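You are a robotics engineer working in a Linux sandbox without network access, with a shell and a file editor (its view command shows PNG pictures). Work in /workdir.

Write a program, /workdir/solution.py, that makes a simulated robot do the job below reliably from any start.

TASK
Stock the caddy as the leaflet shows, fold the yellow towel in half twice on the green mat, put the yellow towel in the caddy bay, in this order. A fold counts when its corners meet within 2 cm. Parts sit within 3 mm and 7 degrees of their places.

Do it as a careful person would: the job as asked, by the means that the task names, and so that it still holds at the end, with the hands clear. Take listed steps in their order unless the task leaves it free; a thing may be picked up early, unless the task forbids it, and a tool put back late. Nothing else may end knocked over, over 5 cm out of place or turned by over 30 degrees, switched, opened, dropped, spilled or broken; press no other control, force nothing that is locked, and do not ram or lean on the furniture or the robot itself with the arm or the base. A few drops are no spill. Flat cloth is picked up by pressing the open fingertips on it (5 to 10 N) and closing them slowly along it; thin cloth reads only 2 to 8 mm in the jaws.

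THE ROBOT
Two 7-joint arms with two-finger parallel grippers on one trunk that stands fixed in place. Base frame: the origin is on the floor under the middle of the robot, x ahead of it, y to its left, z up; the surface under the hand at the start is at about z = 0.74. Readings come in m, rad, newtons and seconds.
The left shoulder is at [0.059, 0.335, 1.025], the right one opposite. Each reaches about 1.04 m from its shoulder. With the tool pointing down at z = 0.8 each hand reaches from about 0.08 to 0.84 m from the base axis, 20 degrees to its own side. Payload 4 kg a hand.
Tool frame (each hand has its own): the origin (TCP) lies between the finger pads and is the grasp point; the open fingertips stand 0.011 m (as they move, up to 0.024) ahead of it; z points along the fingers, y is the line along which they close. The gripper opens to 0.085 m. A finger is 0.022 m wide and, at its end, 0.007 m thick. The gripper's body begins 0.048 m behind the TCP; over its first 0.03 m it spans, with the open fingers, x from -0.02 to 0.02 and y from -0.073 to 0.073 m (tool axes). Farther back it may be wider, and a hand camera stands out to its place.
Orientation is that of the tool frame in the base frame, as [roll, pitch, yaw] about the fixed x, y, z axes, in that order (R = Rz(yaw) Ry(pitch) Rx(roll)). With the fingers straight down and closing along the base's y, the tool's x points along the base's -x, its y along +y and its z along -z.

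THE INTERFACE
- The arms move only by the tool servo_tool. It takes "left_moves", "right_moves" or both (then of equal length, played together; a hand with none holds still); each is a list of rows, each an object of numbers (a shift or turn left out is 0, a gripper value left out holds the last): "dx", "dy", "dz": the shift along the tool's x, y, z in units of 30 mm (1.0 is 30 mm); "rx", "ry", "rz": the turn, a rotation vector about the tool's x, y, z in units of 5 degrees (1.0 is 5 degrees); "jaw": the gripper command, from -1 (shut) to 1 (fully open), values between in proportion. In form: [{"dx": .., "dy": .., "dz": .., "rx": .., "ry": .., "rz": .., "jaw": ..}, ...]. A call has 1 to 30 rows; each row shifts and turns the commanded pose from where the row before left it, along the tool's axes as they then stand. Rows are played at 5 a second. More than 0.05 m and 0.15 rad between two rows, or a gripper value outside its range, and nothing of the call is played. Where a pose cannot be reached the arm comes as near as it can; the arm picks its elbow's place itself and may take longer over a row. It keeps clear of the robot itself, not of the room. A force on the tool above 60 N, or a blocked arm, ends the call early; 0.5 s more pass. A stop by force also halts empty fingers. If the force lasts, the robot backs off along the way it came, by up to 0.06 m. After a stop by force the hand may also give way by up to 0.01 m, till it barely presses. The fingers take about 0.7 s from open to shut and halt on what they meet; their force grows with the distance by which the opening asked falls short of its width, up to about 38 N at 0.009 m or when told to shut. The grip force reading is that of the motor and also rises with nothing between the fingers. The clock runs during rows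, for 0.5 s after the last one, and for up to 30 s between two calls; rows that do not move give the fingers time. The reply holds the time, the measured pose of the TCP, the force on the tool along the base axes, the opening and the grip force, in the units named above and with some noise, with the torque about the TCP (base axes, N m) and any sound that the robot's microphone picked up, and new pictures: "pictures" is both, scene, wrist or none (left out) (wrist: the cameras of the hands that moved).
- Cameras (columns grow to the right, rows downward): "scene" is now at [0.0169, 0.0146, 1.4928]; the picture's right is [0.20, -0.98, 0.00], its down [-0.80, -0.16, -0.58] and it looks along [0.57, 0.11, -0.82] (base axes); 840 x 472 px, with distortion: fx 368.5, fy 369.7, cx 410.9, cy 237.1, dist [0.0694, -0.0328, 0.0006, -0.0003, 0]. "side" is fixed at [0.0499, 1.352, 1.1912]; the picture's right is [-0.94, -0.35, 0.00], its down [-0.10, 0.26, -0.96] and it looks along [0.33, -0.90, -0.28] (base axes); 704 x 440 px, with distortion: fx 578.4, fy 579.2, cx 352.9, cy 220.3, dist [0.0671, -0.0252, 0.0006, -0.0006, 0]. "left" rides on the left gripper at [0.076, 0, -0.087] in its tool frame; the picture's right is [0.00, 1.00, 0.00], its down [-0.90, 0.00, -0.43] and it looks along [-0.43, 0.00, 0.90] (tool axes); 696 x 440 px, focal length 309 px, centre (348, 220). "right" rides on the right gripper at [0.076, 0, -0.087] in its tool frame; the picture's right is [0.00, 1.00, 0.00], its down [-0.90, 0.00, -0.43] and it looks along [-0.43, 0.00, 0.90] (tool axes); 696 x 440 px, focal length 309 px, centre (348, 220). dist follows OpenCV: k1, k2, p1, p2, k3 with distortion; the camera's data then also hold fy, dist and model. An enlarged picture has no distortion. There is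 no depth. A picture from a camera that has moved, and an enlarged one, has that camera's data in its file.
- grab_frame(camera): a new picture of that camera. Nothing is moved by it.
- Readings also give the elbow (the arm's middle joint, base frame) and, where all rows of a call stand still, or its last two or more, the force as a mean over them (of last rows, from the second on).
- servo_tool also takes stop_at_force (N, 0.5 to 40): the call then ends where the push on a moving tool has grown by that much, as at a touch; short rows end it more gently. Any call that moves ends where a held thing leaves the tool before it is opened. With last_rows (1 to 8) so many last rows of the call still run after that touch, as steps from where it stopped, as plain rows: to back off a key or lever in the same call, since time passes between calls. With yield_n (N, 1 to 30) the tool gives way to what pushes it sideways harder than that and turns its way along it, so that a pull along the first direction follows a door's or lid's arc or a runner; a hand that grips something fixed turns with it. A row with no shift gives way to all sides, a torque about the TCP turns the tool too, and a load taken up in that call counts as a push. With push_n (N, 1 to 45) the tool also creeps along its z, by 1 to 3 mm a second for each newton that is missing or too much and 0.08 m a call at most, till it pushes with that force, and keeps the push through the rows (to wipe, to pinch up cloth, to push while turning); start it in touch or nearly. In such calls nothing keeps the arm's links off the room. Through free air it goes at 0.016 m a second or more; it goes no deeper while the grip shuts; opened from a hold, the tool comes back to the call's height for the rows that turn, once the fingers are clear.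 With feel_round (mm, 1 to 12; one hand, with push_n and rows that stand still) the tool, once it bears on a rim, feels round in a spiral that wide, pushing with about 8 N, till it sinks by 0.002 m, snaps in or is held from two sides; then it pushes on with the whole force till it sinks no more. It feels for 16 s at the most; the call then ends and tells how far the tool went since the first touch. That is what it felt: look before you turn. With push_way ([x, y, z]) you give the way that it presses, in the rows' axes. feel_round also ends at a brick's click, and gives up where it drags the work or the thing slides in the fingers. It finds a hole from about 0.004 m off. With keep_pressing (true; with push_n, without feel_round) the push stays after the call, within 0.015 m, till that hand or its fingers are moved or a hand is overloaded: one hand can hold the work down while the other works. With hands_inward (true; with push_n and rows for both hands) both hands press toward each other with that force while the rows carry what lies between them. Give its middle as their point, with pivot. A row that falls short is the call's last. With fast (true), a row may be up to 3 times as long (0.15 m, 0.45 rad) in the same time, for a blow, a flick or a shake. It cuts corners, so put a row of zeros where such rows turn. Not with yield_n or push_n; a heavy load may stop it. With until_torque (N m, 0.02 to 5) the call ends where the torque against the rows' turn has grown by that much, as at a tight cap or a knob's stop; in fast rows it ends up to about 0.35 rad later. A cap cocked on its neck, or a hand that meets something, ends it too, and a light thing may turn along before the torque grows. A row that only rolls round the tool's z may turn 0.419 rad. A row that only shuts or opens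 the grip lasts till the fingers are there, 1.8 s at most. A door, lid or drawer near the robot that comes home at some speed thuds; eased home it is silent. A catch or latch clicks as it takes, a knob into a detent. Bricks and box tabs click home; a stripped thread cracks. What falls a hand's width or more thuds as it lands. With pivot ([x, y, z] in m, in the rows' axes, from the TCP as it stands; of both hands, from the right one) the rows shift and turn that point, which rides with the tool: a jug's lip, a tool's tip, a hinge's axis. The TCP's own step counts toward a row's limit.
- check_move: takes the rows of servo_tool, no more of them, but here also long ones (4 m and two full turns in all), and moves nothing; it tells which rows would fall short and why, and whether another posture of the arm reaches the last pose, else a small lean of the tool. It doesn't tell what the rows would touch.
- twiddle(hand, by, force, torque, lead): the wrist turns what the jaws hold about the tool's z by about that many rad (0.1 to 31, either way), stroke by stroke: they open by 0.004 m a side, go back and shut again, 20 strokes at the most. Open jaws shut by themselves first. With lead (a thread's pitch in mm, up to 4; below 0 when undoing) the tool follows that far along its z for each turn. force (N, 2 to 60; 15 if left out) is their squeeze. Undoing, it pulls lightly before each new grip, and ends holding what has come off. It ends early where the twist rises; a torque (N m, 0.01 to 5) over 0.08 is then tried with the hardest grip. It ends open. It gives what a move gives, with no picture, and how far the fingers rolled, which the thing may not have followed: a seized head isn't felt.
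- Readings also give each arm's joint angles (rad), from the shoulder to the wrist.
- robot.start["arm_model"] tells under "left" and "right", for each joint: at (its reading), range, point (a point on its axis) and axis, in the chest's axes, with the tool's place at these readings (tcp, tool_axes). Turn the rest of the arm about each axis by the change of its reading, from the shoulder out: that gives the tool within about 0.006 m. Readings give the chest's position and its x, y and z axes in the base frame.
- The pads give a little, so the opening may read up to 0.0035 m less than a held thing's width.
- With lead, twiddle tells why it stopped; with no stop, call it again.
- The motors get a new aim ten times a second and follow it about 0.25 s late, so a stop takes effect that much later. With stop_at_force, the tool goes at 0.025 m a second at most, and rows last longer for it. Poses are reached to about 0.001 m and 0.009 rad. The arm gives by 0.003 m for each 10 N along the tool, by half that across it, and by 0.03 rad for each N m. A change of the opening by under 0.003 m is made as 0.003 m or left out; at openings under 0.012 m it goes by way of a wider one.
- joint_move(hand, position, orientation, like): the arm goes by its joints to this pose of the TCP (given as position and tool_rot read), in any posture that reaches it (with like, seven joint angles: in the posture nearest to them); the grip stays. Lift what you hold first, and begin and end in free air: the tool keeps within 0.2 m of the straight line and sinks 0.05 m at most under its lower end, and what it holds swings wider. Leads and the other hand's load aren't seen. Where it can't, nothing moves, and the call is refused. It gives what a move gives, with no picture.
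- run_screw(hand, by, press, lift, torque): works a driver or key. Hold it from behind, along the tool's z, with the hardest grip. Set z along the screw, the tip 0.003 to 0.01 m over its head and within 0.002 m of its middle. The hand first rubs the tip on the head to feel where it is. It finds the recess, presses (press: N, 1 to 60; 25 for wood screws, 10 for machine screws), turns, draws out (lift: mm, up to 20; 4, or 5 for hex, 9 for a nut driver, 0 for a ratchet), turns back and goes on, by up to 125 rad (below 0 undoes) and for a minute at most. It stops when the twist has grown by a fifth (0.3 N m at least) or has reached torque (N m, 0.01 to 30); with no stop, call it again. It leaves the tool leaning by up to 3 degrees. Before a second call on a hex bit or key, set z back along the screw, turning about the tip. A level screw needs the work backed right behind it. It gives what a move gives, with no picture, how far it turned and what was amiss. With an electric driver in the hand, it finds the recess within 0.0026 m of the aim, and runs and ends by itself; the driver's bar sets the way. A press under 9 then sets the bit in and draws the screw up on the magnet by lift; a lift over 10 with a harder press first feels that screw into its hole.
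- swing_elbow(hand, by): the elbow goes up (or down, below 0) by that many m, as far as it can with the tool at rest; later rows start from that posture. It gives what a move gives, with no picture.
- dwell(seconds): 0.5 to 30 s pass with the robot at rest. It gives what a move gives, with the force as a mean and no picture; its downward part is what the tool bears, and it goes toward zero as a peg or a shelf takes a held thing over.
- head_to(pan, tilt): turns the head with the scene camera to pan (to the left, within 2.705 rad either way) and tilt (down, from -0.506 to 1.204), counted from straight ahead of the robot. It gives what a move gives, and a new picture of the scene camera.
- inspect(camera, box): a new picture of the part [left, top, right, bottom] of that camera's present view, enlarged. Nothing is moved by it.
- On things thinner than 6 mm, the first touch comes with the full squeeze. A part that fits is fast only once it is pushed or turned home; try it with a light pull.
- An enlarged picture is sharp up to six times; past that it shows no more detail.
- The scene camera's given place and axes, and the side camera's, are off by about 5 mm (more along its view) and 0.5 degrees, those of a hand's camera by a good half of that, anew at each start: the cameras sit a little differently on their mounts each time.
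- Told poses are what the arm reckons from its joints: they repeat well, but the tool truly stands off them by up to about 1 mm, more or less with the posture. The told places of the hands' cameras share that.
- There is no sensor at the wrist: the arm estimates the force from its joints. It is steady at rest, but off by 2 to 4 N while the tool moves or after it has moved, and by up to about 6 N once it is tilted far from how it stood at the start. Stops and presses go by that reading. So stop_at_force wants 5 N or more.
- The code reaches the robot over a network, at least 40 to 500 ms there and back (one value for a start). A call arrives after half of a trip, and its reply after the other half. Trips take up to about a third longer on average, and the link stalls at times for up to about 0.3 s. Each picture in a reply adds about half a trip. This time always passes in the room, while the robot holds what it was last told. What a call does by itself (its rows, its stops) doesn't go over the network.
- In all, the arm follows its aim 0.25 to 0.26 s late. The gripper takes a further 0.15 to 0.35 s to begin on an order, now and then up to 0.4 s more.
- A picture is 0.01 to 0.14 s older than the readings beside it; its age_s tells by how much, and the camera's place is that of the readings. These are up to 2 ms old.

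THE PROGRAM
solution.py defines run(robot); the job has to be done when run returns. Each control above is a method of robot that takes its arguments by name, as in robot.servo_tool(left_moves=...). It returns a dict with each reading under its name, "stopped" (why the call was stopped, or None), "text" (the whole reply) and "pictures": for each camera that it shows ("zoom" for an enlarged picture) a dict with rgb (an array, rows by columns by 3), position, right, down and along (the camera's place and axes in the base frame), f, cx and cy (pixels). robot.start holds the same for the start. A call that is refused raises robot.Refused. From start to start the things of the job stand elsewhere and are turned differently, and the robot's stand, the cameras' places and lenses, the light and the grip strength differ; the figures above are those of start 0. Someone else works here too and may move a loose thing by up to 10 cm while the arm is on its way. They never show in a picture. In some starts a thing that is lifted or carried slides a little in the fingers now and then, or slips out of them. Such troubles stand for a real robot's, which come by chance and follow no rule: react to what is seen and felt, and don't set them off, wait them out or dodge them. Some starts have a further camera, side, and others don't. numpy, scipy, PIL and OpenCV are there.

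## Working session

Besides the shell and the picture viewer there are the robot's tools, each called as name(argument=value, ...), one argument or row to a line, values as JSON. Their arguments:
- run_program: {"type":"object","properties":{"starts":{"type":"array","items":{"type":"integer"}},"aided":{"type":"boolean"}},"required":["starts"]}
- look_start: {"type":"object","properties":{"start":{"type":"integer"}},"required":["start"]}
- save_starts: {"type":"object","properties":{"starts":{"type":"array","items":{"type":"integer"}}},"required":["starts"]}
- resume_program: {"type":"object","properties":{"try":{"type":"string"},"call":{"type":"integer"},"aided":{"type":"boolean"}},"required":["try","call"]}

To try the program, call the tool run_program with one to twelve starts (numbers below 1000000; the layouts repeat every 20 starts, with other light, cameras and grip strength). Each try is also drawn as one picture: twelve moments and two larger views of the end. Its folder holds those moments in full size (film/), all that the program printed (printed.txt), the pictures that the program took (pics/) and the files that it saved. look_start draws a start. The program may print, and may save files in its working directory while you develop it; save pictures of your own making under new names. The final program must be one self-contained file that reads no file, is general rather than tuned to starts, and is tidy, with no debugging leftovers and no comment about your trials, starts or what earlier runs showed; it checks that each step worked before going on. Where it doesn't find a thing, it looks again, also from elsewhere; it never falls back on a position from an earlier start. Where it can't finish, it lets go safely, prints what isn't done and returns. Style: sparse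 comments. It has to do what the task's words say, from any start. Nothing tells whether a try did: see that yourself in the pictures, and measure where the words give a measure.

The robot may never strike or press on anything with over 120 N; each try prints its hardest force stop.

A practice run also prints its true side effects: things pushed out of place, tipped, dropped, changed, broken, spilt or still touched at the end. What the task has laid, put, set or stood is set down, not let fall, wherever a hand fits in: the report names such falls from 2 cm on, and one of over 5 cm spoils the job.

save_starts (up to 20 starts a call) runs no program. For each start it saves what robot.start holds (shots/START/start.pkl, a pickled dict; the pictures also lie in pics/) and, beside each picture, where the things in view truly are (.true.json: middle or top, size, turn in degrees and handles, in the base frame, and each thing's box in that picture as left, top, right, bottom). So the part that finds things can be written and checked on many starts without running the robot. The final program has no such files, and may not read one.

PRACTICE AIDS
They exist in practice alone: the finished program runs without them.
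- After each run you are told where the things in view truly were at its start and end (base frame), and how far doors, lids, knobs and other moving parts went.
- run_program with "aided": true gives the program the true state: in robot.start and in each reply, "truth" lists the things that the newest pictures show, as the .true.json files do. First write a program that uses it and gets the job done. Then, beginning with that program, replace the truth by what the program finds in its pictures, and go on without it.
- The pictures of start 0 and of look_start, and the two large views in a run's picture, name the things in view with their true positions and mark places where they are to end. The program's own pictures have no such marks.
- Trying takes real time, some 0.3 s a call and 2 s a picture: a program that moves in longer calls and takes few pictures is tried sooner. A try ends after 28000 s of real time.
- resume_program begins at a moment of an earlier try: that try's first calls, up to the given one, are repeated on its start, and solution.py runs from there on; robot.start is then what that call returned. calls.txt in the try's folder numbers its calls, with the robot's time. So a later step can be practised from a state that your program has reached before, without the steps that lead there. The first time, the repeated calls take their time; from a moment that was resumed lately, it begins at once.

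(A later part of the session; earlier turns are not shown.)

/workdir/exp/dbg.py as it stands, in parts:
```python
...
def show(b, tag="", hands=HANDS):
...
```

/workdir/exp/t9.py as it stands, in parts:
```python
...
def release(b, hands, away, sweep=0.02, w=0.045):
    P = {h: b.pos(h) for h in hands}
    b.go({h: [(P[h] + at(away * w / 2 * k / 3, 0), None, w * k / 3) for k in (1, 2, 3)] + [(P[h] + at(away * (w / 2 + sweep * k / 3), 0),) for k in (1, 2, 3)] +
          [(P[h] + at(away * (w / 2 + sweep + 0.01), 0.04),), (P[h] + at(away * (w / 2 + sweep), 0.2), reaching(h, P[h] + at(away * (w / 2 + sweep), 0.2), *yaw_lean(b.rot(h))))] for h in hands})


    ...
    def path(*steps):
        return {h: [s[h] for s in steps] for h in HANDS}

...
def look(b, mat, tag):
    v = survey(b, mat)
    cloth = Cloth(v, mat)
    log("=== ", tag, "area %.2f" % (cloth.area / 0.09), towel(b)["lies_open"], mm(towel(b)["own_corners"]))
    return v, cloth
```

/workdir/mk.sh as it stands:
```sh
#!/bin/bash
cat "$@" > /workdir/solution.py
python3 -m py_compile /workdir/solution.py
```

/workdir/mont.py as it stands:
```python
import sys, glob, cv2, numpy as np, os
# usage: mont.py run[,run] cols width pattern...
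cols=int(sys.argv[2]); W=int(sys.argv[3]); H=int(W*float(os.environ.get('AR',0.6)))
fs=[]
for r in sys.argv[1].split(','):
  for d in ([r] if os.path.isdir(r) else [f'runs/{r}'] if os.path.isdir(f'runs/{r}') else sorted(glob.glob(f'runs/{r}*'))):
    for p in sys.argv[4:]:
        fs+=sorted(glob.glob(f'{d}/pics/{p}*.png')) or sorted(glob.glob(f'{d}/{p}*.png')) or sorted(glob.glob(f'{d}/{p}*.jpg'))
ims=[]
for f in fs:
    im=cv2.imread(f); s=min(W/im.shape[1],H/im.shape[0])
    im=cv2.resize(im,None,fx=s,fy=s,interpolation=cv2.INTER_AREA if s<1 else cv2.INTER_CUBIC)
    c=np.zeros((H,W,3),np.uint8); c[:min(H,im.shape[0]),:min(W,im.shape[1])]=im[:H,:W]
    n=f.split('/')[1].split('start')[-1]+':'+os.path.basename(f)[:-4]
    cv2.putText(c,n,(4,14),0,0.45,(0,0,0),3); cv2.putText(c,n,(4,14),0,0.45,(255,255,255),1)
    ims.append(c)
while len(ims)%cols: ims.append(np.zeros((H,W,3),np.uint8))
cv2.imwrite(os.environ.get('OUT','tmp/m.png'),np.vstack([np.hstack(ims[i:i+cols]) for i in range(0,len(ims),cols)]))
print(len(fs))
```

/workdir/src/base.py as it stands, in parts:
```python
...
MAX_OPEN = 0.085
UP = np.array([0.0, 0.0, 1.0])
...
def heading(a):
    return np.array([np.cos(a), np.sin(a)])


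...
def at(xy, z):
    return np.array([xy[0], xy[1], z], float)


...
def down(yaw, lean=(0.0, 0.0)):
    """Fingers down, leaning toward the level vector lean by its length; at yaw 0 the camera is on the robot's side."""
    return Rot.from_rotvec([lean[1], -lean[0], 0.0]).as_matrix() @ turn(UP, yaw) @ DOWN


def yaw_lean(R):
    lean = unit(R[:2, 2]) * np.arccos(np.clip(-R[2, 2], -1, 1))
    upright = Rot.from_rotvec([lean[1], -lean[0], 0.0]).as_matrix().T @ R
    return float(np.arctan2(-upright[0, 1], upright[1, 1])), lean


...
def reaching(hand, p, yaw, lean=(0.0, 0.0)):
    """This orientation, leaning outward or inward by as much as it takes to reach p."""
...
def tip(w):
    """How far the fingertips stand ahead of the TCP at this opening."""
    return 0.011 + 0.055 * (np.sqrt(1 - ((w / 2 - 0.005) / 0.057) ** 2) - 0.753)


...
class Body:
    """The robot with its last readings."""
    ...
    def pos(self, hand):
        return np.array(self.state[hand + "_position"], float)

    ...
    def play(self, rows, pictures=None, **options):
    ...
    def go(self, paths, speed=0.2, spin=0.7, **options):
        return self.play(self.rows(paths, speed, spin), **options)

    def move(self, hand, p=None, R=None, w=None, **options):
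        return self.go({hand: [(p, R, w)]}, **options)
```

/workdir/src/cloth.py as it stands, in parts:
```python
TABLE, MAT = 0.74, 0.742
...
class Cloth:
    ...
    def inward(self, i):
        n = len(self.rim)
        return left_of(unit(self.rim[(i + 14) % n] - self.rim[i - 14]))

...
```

View /workdir/tmp/m.png

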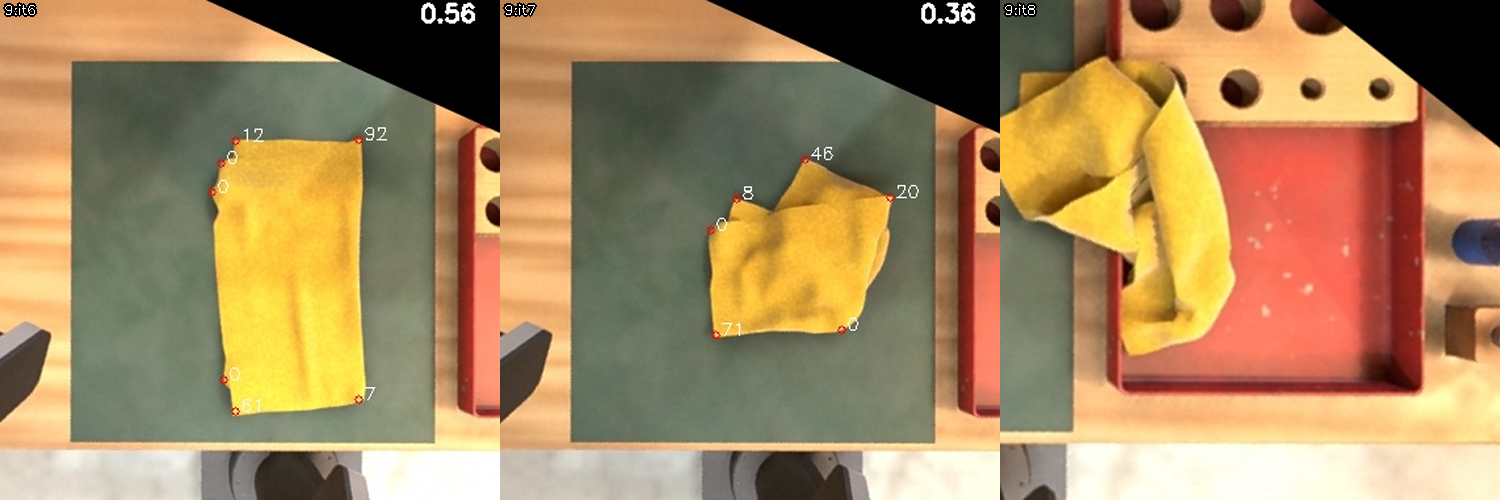

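View /workdir/runs/015_start9/film.png

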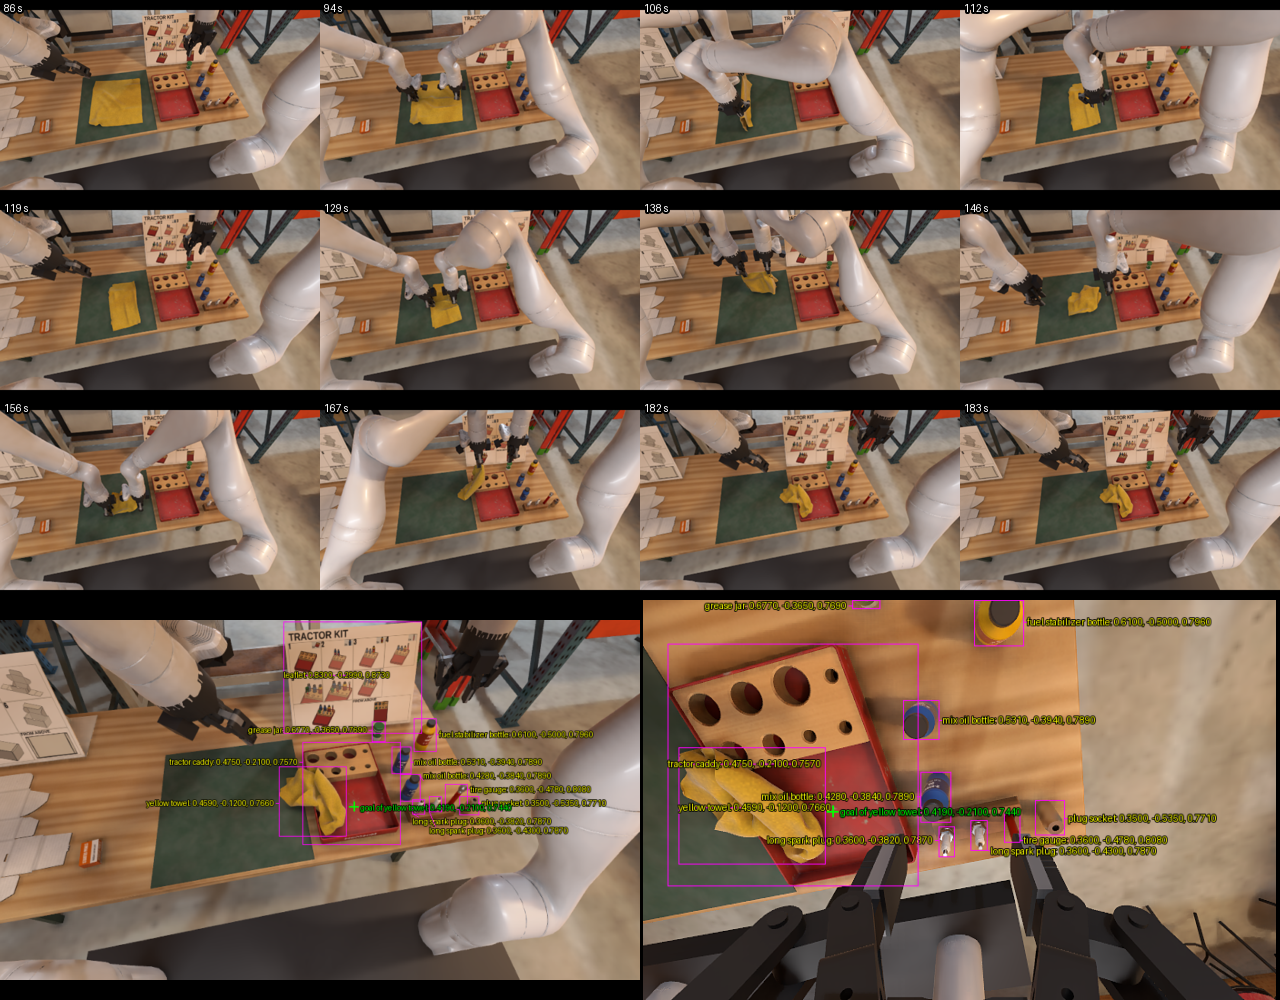

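```bash
cd /workdir && grep -n "===" runs/010_start9/log.txt; cat runs/015_start9/calls.txt | cut -c1-110 | sed -n 25,64p; python3 mont.py 015_start9 2 900 045 060
```

```text
1:=== it 0 area 0.29 0.27 [[523, 165, 743], [498, 55, 775], [495, 51, 782], [634, 211, 743]]
8:=== it 1 area 0.42 0.38 [[483, 124, 746], [580, 341, 769], [588, 357, 772], [543, 96, 751]]
26:=== it 2 area 0.61 0.56 [[356, 155, 747], [556, 205, 792], [597, 109, 745], [316, 51, 762]]
44:=== it 3 area 1.04 0.96 [[333, -3, 743], [381, 265, 743], [674, 261, 744], [649, -21, 743]]
63:=== it 4 area 0.25 0.24 [[514, 187, 754], [406, 233, 743], [499, 219, 743], [504, 265, 743]]
25 73.1 s servo_tool
26 78.0 s servo_tool
27 81.0 s servo_tool
28 85.8 s servo_tool
29 85.9 s grab_frame
30 90.3 s servo_tool
31 94.4 s servo_tool
32 96.8 s servo_tool
33 102.8 s servo_tool
34 104.4 s dwell
35 105.8 s servo_tool
36 109.2 s servo_tool
37 112.3 s servo_tool
38 113.6 s servo_tool
39 119.4 s servo_tool
40 119.5 s grab_frame
41 125.0 s servo_tool
42 128.5 s servo_tool
43 131.0 s servo_tool
44 135.2 s servo_tool
45 136.9 s dwell
46 138.1 s servo_tool
47 141.6 s servo_tool
48 144.7 s servo_tool
49 145.9 s servo_tool
50 150.2 s servo_tool
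51 150.3 s grab_frame
52 155.7 s servo_tool
53 158.4 s servo_tool
54 160.8 s servo_tool
55 166.7 s servo_tool
56 168.3 s dwell
57 170.1 s servo_tool
58 173.6 s servo_tool
59 176.6 s servo_tool
60 178.0 s servo_tool
61 182.4 s servo_tool
62 182.6 s grab_frame
2
```

View /workdir/tmp/m.png

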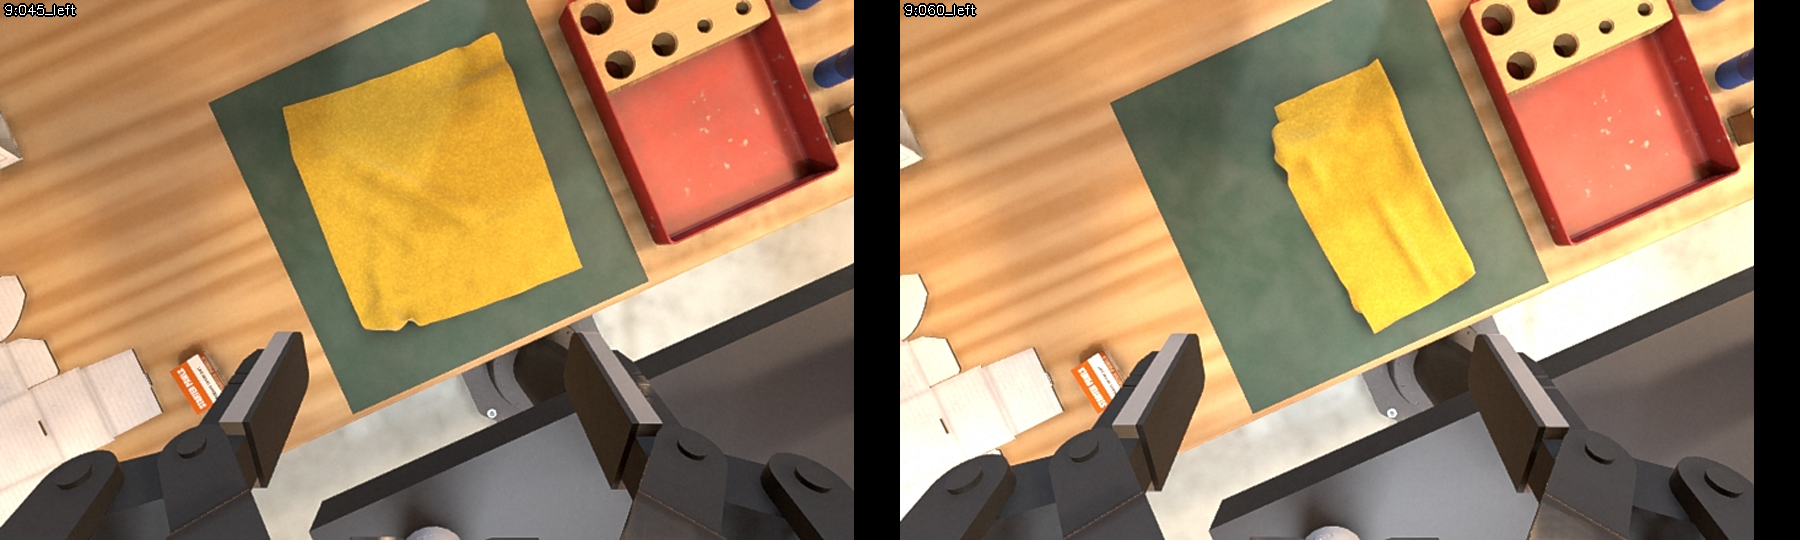

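```bash
cd /workdir && cat > exp/t10.py <<'EOF'


def edge_grip(edge, inward, yaw, tilt, w, margin, side=0.0):
    """TCP pose with the outer fingertip's face margin outside the edge, touching the mat."""
    R = down(yaw, tilt * inward + side * heading(yaw))
    y = R[:, 1] * np.sign(R[:2, 1] @ inward)
    outer = at(edge - margin * inward, MAT + 0.0065 * abs(np.sin(tilt)) + 0.011 * abs(np.sin(side)))
    return outer + w / 2 * y - tip(w) * R[:, 2], R


def plough(b, grips, inward, w, force=5, step=0.006, rise=(0.001, 0.0015, 0.002, 0.0025, 0.003, 0.0035, 0.004, 0.006, 0.012), pics=None, over=0.9, wend=0.014):
    hov = {h: at(p[:2] + [0, (len(grips) - 1) * (0.05 * (h == "left") - 0.025)], over) for h, (p, R) in grips.items()}
    b.go({h: [(hov[h], reaching(h, hov[h], *yaw_lean(R)), w), (p + 0.05 * UP, R), (p + 0.005 * UP,)] for h, (p, R) in grips.items()}, speed=0.22)
    rows = {}
    ws = np.linspace(w, wend, int((w - wend) / step) + 1)
    for h, (p, R) in grips.items():
        share = float(np.sign(R[:2, 1] @ inward[h]))
        rows[h] = [{"jaw": b.jaw[h]}] * 4 + [{"dy": share * (a - c) / 2 / 0.03, "jaw": 2 * c / MAX_OPEN - 1} for a, c in zip(ws, ws[1:])]
    b.play(rows, push_n=force, pictures=pics)
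    show(b, "ploughed", list(grips))
    b.go({h: [(b.pos(h) + z * UP, None, 0.0) for z in rise] for h in grips})
    show(b, "pinched", list(grips))
EOF
cat > exp/e10.py <<'EOF'


def run(robot):
    b = Body(robot)
    X, Y = np.eye(2)
    for x, y, tilt in ((0.37, 0.163, 4), (0.46, 0.167, 10), (0.56, 0.172, 20)):
        g = edge_grip(np.array([x, y]), -Y, np.pi, np.radians(tilt), 0.055, 0.006)
        plough(b, {"left": g}, {"left": -Y}, 0.055, pics="wrist", over=0.85)
        p = b.pos("left")
        b.move("left", p + 0.04 * UP, pictures="wrist")
        show(b, "up %d" % tilt, ["left"])
        b.move("left", p + [0, 0.03, -0.008])
        release(b, ["left"], Y)
    look(b, np.array([0.5, 0.135, 0.742]), "end")
EOF
./mk.sh src/base.py src/see.py src/cloth.py exp/dbg.py exp/t9.py exp/t10.py exp/e10.py
```

```text
(no output)
```

resume_program(
  try="015_start9",
  call=40,
  aided=true,
)

```text
start 9: the program ran to its end; ended at 167 s after 20 calls; force stops 0; side effects: none; picture: runs/016_start9/film.png
truly, at the start (base frame, m): mix oil bottle middle [0.531, -0.394, 0.789], turned 168.0 degrees; mix oil bottle middle [0.428, -0.384, 0.789], turned -172.0 degrees; fuel stabilizer bottle middle [0.61, -0.5, 0.796], turned 11.0 degrees; grease jar middle [0.677, -0.365, 0.769], turned -105.0 degrees; plug socket middle [0.35, -0.535, 0.771], turned -89.0 degrees; long spark plug middle [0.36, -0.382, 0.787], turned 0.0 degrees; long spark plug middle [0.36, -0.43, 0.787], turned 0.0 degrees; tire gauge middle [0.36, -0.478, 0.808], turned 0.0 degrees; yellow towel middle [0.54, 0.152, 0.762], its own corners [[0.523, 0.165, 0.743], [0.498, 0.055, 0.775], [0.495, 0.051, 0.782], [0.634, 0.211, 0.743]], 27% lying open; green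 mat top [0.5, 0.135, 0.742], turned -90.0 degrees; caddy bay top [0.419, -0.21, 0.744], turned -90.0 degrees; tractor caddy middle [0.475, -0.21, 0.757], turned -90.0 degrees
truly, at the end (base frame, m): mix oil bottle middle [0.531, -0.394, 0.789], turned 168.0 degrees; mix oil bottle middle [0.428, -0.384, 0.789], turned -172.0 degrees; fuel stabilizer bottle middle [0.61, -0.5, 0.796], turned 11.0 degrees; grease jar middle [0.677, -0.365, 0.769], turned -105.0 degrees; plug socket middle [0.35, -0.535, 0.771], turned -89.0 degrees; long spark plug middle [0.36, -0.382, 0.787], turned 0.0 degrees; long spark plug middle [0.36, -0.43, 0.787], turned 0.0 degrees; tire gauge middle [0.36, -0.478, 0.808], turned 0.0 degrees; yellow towel middle [0.471, 0.138, 0.751], its own corners [[0.348, 0.205, 0.744], [0.556, 0.197, 0.75], [0.574, 0.163, 0.747], [0.399, 0.186, 0.743]], 41% lying open; green mat top [0.5, 0.135, 0.742], turned -90.0 degrees; caddy bay top [0.419, -0.21, 0.744], turned -90.0 degrees; tractor caddy middle [0.475, -0.21, 0.757], turned -90.0 degrees; leaflet middle [0.83, -0.299, 0.873], turned -93.0 degrees
```

```bash
cd /workdir && cat runs/016_start9/log.txt; ls runs/016_start9/pics | grep png; python3 mont.py 016_start9 3 640 '*left'
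```

```text
ploughed t 125.4 
    left [371, 124, 767] yaw -180 lean 4 F [0.3, 6.0, 6.2] w 0.0135 g 0.5
    towel [[324, 149, 773], [589, 164, 743], [627, 156, 743], [345, 135, 756]] 0.48 0.773
pinched t 128.0 
    left [371, 122, 777] yaw 180 lean 4 F [-1.2, 1.4, -0.3] w 0.0039 g 22.8
    towel [[318, 136, 779], [589, 164, 743], [626, 156, 743], [343, 126, 764]] 0.47 0.78
up 4 t 128.8 
    left [371, 123, 817] yaw 180 lean 4 F [-2.5, -0.3, -1.2] w 0.0039 g 22.8
    towel [[318, 137, 818], [583, 169, 743], [619, 158, 743], [342, 127, 804]] 0.44 0.82
      > 138.7 stopped in row 10 (left hand): the held thing left the tool; the commanded pose is now the measured one
ploughed t 138.7 stopped in row 10 (left hand): the held thing left the tool; the comma
    left [459, 128, 770] yaw 180 lean 10 F [0.2, 1.1, -0.3] w 0.014 g 0.1
    towel [[329, 192, 745], [583, 169, 743], [621, 156, 743], [349, 178, 743]] 0.45 0.772
pinched t 141.2 
    left [459, 127, 783] yaw 180 lean 10 F [-0.9, 1.0, -1.2] w 0.0044 g 22.9
    towel [[332, 192, 743], [583, 169, 743], [620, 156, 743], [351, 176, 743]] 0.43 0.784
up 10 t 142.1 
    left [459, 128, 823] yaw 180 lean 10 F [-1.1, 1.5, 0.2] w 0.0044 g 22.6
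    towel [[368, 196, 743], [553, 162, 743], [593, 168, 743], [398, 163, 743]] 0.38 0.824
ploughed t 151.2 
    left [560, 135, 772] yaw -180 lean 20 F [-1.2, 2.2, -1.6] w 0.0143 g 0.8
    towel [[353, 194, 743], [553, 157, 743], [592, 167, 743], [399, 187, 744]] 0.38 0.776
pinched t 158.5 
    left [560, 136, 785] yaw -180 lean 20 F [-1.3, 0.5, -1.3] w 0.0031 g 6.0
    towel [[353, 194, 743], [549, 147, 745], [584, 164, 743], [398, 187, 743]] 0.37 0.786
up 20 t 159.6 
    left [560, 136, 825] yaw -180 lean 20 F [-1.2, 1.1, -1.5] w 0.0031 g 6.1
    towel [[353, 194, 743], [549, 138, 781], [572, 153, 755], [399, 186, 743]] 0.36 0.825
===  end area 0.44 0.41 [[348, 205, 744], [556, 197, 750], [574, 163, 747], [399, 186, 743]]
061_left.png
063_left.png
066_left.png
071_left.png
073_left.png
078_left.png
081_left.png
086_left.png
8
```

View /workdir/tmp/m.png

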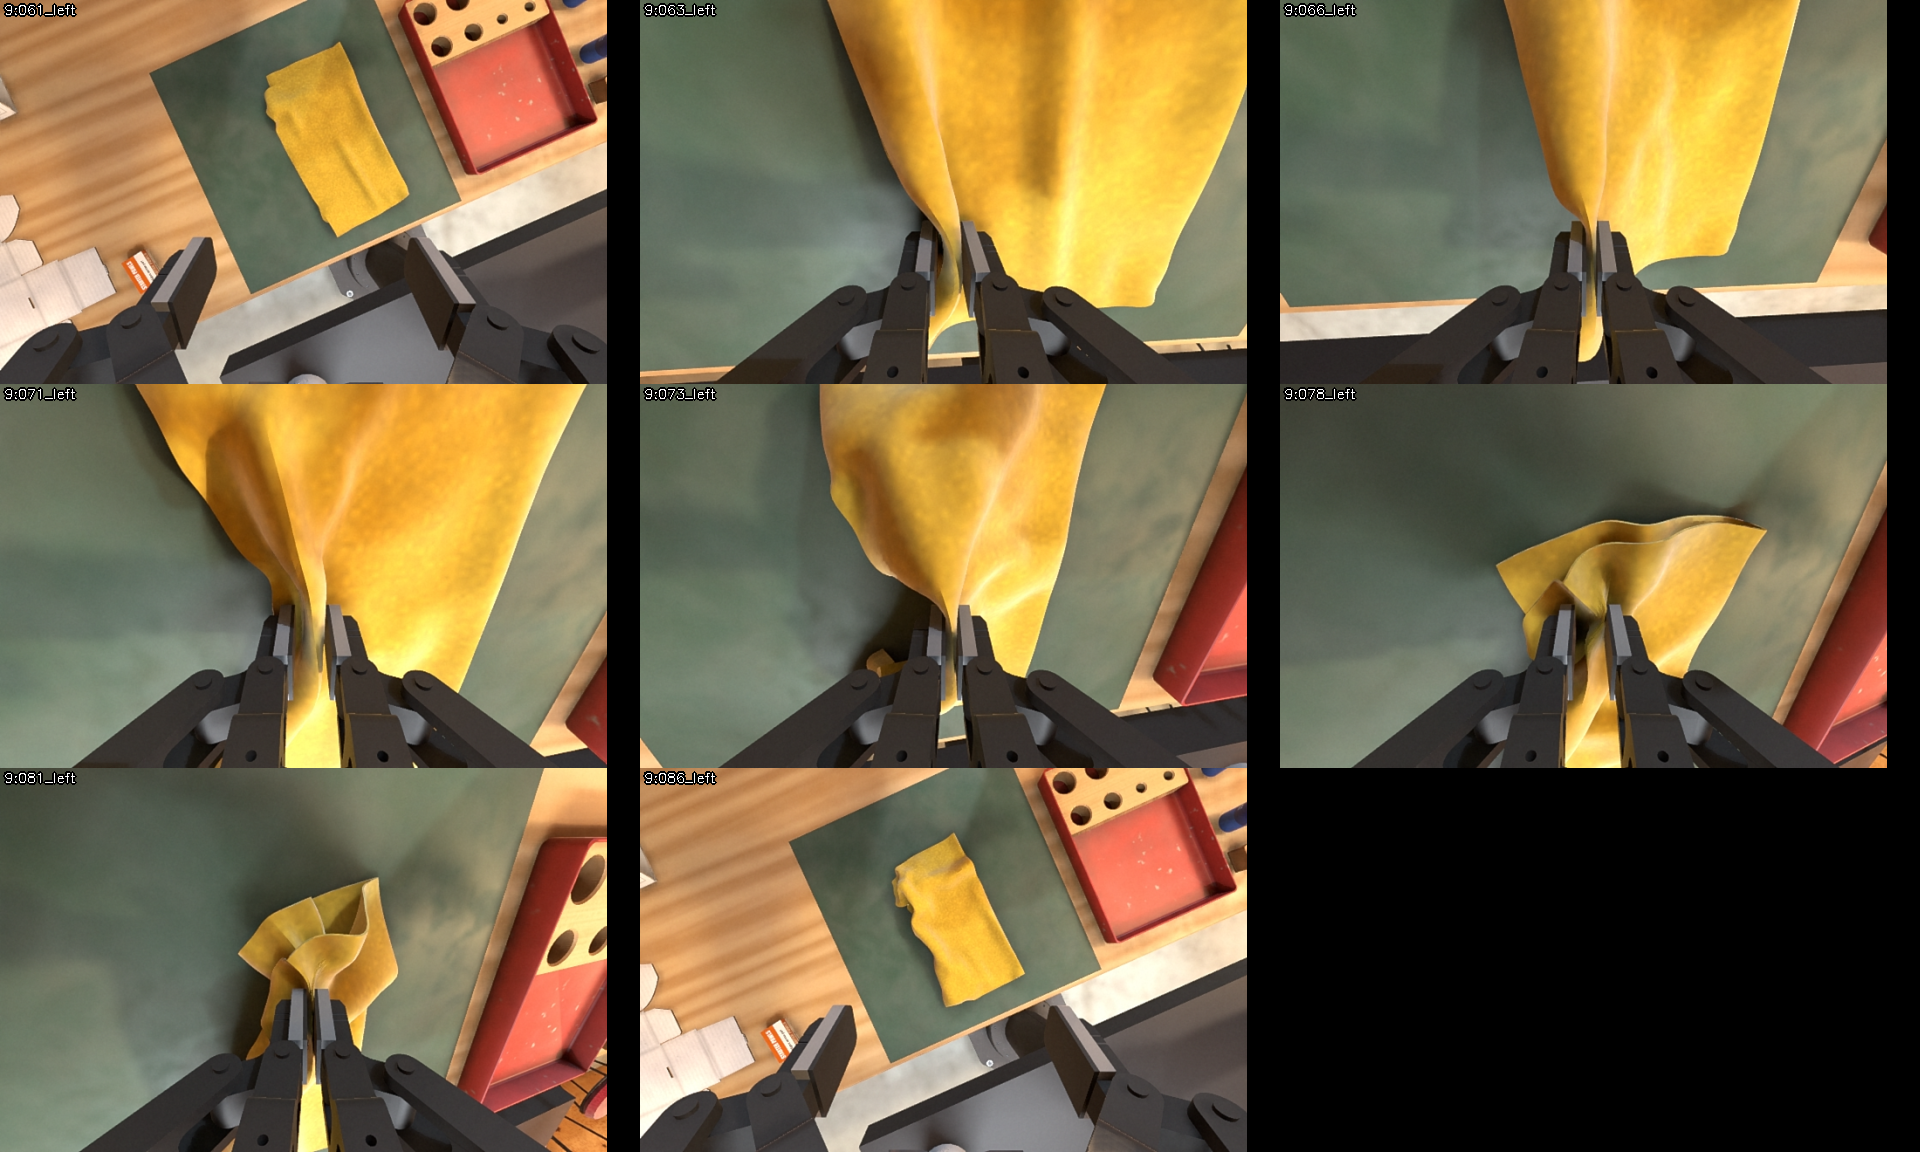

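```bash
cd /workdir && cat > exp/e11.py <<'EOF'


def run(robot):
    b = Body(robot)
    X, Y = np.eye(2)
    # left edge of the flat towel, far corner first
    for x, y, tilt, w in ((0.662, 0.261, 4, 0.03), (0.55, 0.263, 4, 0.024), (0.45, 0.265, 4, 0.036)):
        g = edge_grip(np.array([x, y]), -Y, np.pi, np.radians(tilt), w, 0.005)
        plough(b, {"left": g}, {"left": -Y}, w, pics="wrist", over=0.83, step=0.004, wend=0.012)
        p = b.pos("left")
        b.move("left", p + 0.02 * UP, pictures="wrist")
        show(b, "up %.3f" % w, ["left"])
        b.go({"left": [(p + [0, 0.005, -0.006],), (None, None, 0.015), (None, None, 0.03), (None,)]}, pictures="wrist")
        show(b, "open", ["left"])
        b.go({"left": [(p + [0, 0.05, -0.006],), (p + [0, 0.05, 0.04],)]}, speed=0.06, pictures="wrist")
        show(b, "swept", ["left"])
EOF
./mk.sh src/base.py src/see.py src/cloth.py exp/dbg.py exp/t9.py exp/t10.py exp/e11.py
cat > crop.py <<'EOF'
import sys, glob, cv2, numpy as np, os
# usage: crop.py run cols x0 y0 x1 y1 scale pattern
run, cols = sys.argv[1], int(sys.argv[2]); x0, y0, x1, y1 = map(int, sys.argv[3:7]); s = float(sys.argv[7])
fs = [f for d in sorted(glob.glob(f'runs/{run}*')) for p in sys.argv[8:] for f in sorted(glob.glob(f'{d}/pics/{p}.png'))][int(os.environ.get('SKIP', 0)):]
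ims = []
for f in fs:
    im = cv2.resize(cv2.imread(f)[y0:y1, x0:x1], None, fx=s, fy=s, interpolation=cv2.INTER_CUBIC)
    cv2.putText(im, os.path.basename(f)[:-4], (4, 14), 0, 0.5, (255, 255, 255), 1); ims.append(im)
while len(ims) % cols: ims.append(np.zeros_like(ims[0]))
cv2.imwrite('tmp/m.png', np.vstack([np.hstack(ims[i:i + cols]) for i in range(0, len(ims), cols)]))
EOF
```

```text
(no output)
```

resume_program(
  try="010_start9",
  call=29,
  aided=true,
)

```text
start 9: the program ran to its end; ended at 123 s after 18 calls; force stops 0; side effects: none; picture: runs/017_start9/film.png
truly, at the start (base frame, m): mix oil bottle middle [0.531, -0.394, 0.789], turned 168.0 degrees; mix oil bottle middle [0.428, -0.384, 0.789], turned -172.0 degrees; fuel stabilizer bottle middle [0.61, -0.5, 0.796], turned 11.0 degrees; grease jar middle [0.677, -0.365, 0.769], turned -105.0 degrees; plug socket middle [0.35, -0.535, 0.771], turned -89.0 degrees; long spark plug middle [0.36, -0.382, 0.787], turned 0.0 degrees; long spark plug middle [0.36, -0.43, 0.787], turned 0.0 degrees; tire gauge middle [0.36, -0.478, 0.808], turned 0.0 degrees; yellow towel middle [0.54, 0.152, 0.762], its own corners [[0.523, 0.165, 0.743], [0.498, 0.055, 0.775], [0.495, 0.051, 0.782], [0.634, 0.211, 0.743]], 27% lying open; green mat top [0.5, 0.135, 0.742], turned -90.0 degrees; caddy bay top [0.419, -0.21, 0.744], turned -90.0 degrees; tractor caddy middle [0.475, -0.21, 0.757], turned -90.0 degrees
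truly, at the end (base frame, m): mix oil bottle middle [0.531, -0.394, 0.789], turned 168.0 degrees; mix oil bottle middle [0.428, -0.384, 0.789], turned -172.0 degrees; fuel stabilizer bottle middle [0.61, -0.5, 0.796], turned 11.0 degrees; grease jar middle [0.677, -0.365, 0.769], turned -105.0 degrees; plug socket middle [0.35, -0.535, 0.771], turned -89.0 degrees; long spark plug middle [0.36, -0.382, 0.787], turned 0.0 degrees; long spark plug middle [0.36, -0.43, 0.787], turned 0.0 degrees; tire gauge middle [0.36, -0.478, 0.808], turned 0.0 degrees; yellow towel middle [0.505, 0.141, 0.744], its own corners [[0.339, 0.0, 0.743], [0.385, 0.265, 0.743], [0.664, 0.287, 0.749], [0.662, -0.005, 0.743]], 93% lying open; green mat top [0.5, 0.135, 0.742], turned -90.0 degrees; caddy bay top [0.419, -0.21, 0.744], turned -90.0 degrees; starter pawl box middle [0.4, 0.5, 0.75], turned 7.0 degrees; tractor caddy middle [0.475, -0.21, 0.757], turned -90.0 degrees; leaflet middle [0.83, -0.299, 0.873], turned -93.0 degrees
```

```bash
cd /workdir && cat runs/017_start9/log.txt; SKIP=1 python3 crop.py 017_start9 4 200 130 500 380 1.3 '*left'
```

```text
ploughed t 91.5 
    left [663, 246, 768] yaw -180 lean 4 F [-1.9, 2.8, 3.5] w 0.0117 g 0.0
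    towel [[333, -3, 743], [381, 265, 743], [666, 243, 754], [649, -21, 743]] 0.95 0.76
pinched t 94.0 
    left [662, 243, 778] yaw -180 lean 4 F [-2.3, 1.4, -0.9] w 0.0029 g 1.9
    towel [[333, -3, 743], [382, 265, 743], [665, 242, 765], [649, -21, 743]] 0.94 0.765
up 0.030 t 94.8 
    left [662, 244, 797] yaw -180 lean 4 F [-2.0, 1.0, -0.8] w 0.0029 g 2.3
    towel [[333, -3, 743], [382, 265, 743], [664, 242, 785], [649, -21, 743]] 0.94 0.785
open t 97.0 
    left [663, 248, 772] yaw -180 lean 4 F [-1.9, 0.6, -3.0] w 0.0296 g 0.0
    towel [[333, -3, 743], [382, 265, 743], [670, 246, 755], [649, -21, 743]] 0.95 0.759
swept t 99.3 
    left [662, 293, 817] yaw -180 lean 4 F [-1.7, -0.3, 1.2] w 0.0296 g 0.1
    towel [[338, -1, 743], [382, 265, 743], [667, 287, 745], [662, -5, 743]] 0.93 0.76
ploughed t 103.2 
    left [551, 253, 768] yaw -180 lean 4 F [-2.7, 1.8, 3.5] w 0.012 g 1.3
    towel [[338, -1, 743], [382, 265, 743], [666, 287, 745], [662, -5, 743]] 0.92 0.761
pinched t 105.7 
    left [550, 252, 779] yaw 180 lean 4 F [-0.9, -0.3, -0.7] w 0.0 g 18.9
    towel [[338, -1, 743], [382, 265, 743], [666, 287, 745], [662, -5, 743]] 0.92 0.762
up 0.024 t 106.6 
    left [550, 252, 799] yaw -180 lean 4 F [-1.5, 0.8, -0.4] w 0.0 g 19.0
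    towel [[338, -1, 743], [382, 265, 743], [666, 287, 745], [662, -5, 743]] 0.92 0.762
open t 108.5 
    left [550, 257, 772] yaw 180 lean 4 F [-2.3, 0.5, -0.6] w 0.0304 g 0.0
    towel [[338, -1, 743], [382, 265, 743], [666, 287, 745], [662, -5, 743]] 0.92 0.762
swept t 110.8 
    left [550, 302, 819] yaw -180 lean 4 F [-1.2, -1.7, -2.6] w 0.0304 g 0.1
    towel [[338, -1, 743], [382, 265, 743], [666, 287, 745], [662, -5, 743]] 0.92 0.762
ploughed t 115.2 
    left [451, 244, 768] yaw 180 lean 4 F [-1.9, 5.0, 5.1] w 0.0112 g 1.9
    towel [[338, -1, 743], [383, 264, 743], [665, 287, 745], [662, -5, 743]] 0.91 0.762
pinched t 117.7 
    left [450, 242, 779] yaw 180 lean 4 F [-1.5, 0.9, -2.5] w 0.0029 g 2.5
    towel [[338, -1, 743], [385, 265, 743], [664, 287, 746], [662, -5, 743]] 0.91 0.765
up 0.036 t 118.6 
    left [451, 242, 799] yaw 180 lean 4 F [-2.1, -0.2, 0.6] w 0.0029 g 3.1
    towel [[338, -1, 743], [385, 265, 743], [664, 287, 749], [662, -5, 743]] 0.91 0.785
open t 120.7 
    left [449, 247, 772] yaw 180 lean 4 F [0.4, 0.6, 0.8] w 0.0304 g 0.0
    towel [[338, -1, 743], [385, 265, 743], [663, 287, 749], [662, -5, 743]] 0.92 0.764
swept t 123.0 
    left [451, 292, 820] yaw 180 lean 4 F [-1.4, 0.2, -0.9] w 0.0304 g 0.0
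    towel [[339, 0, 743], [385, 265, 743], [664, 287, 749], [662, -5, 743]] 0.93 0.761
```

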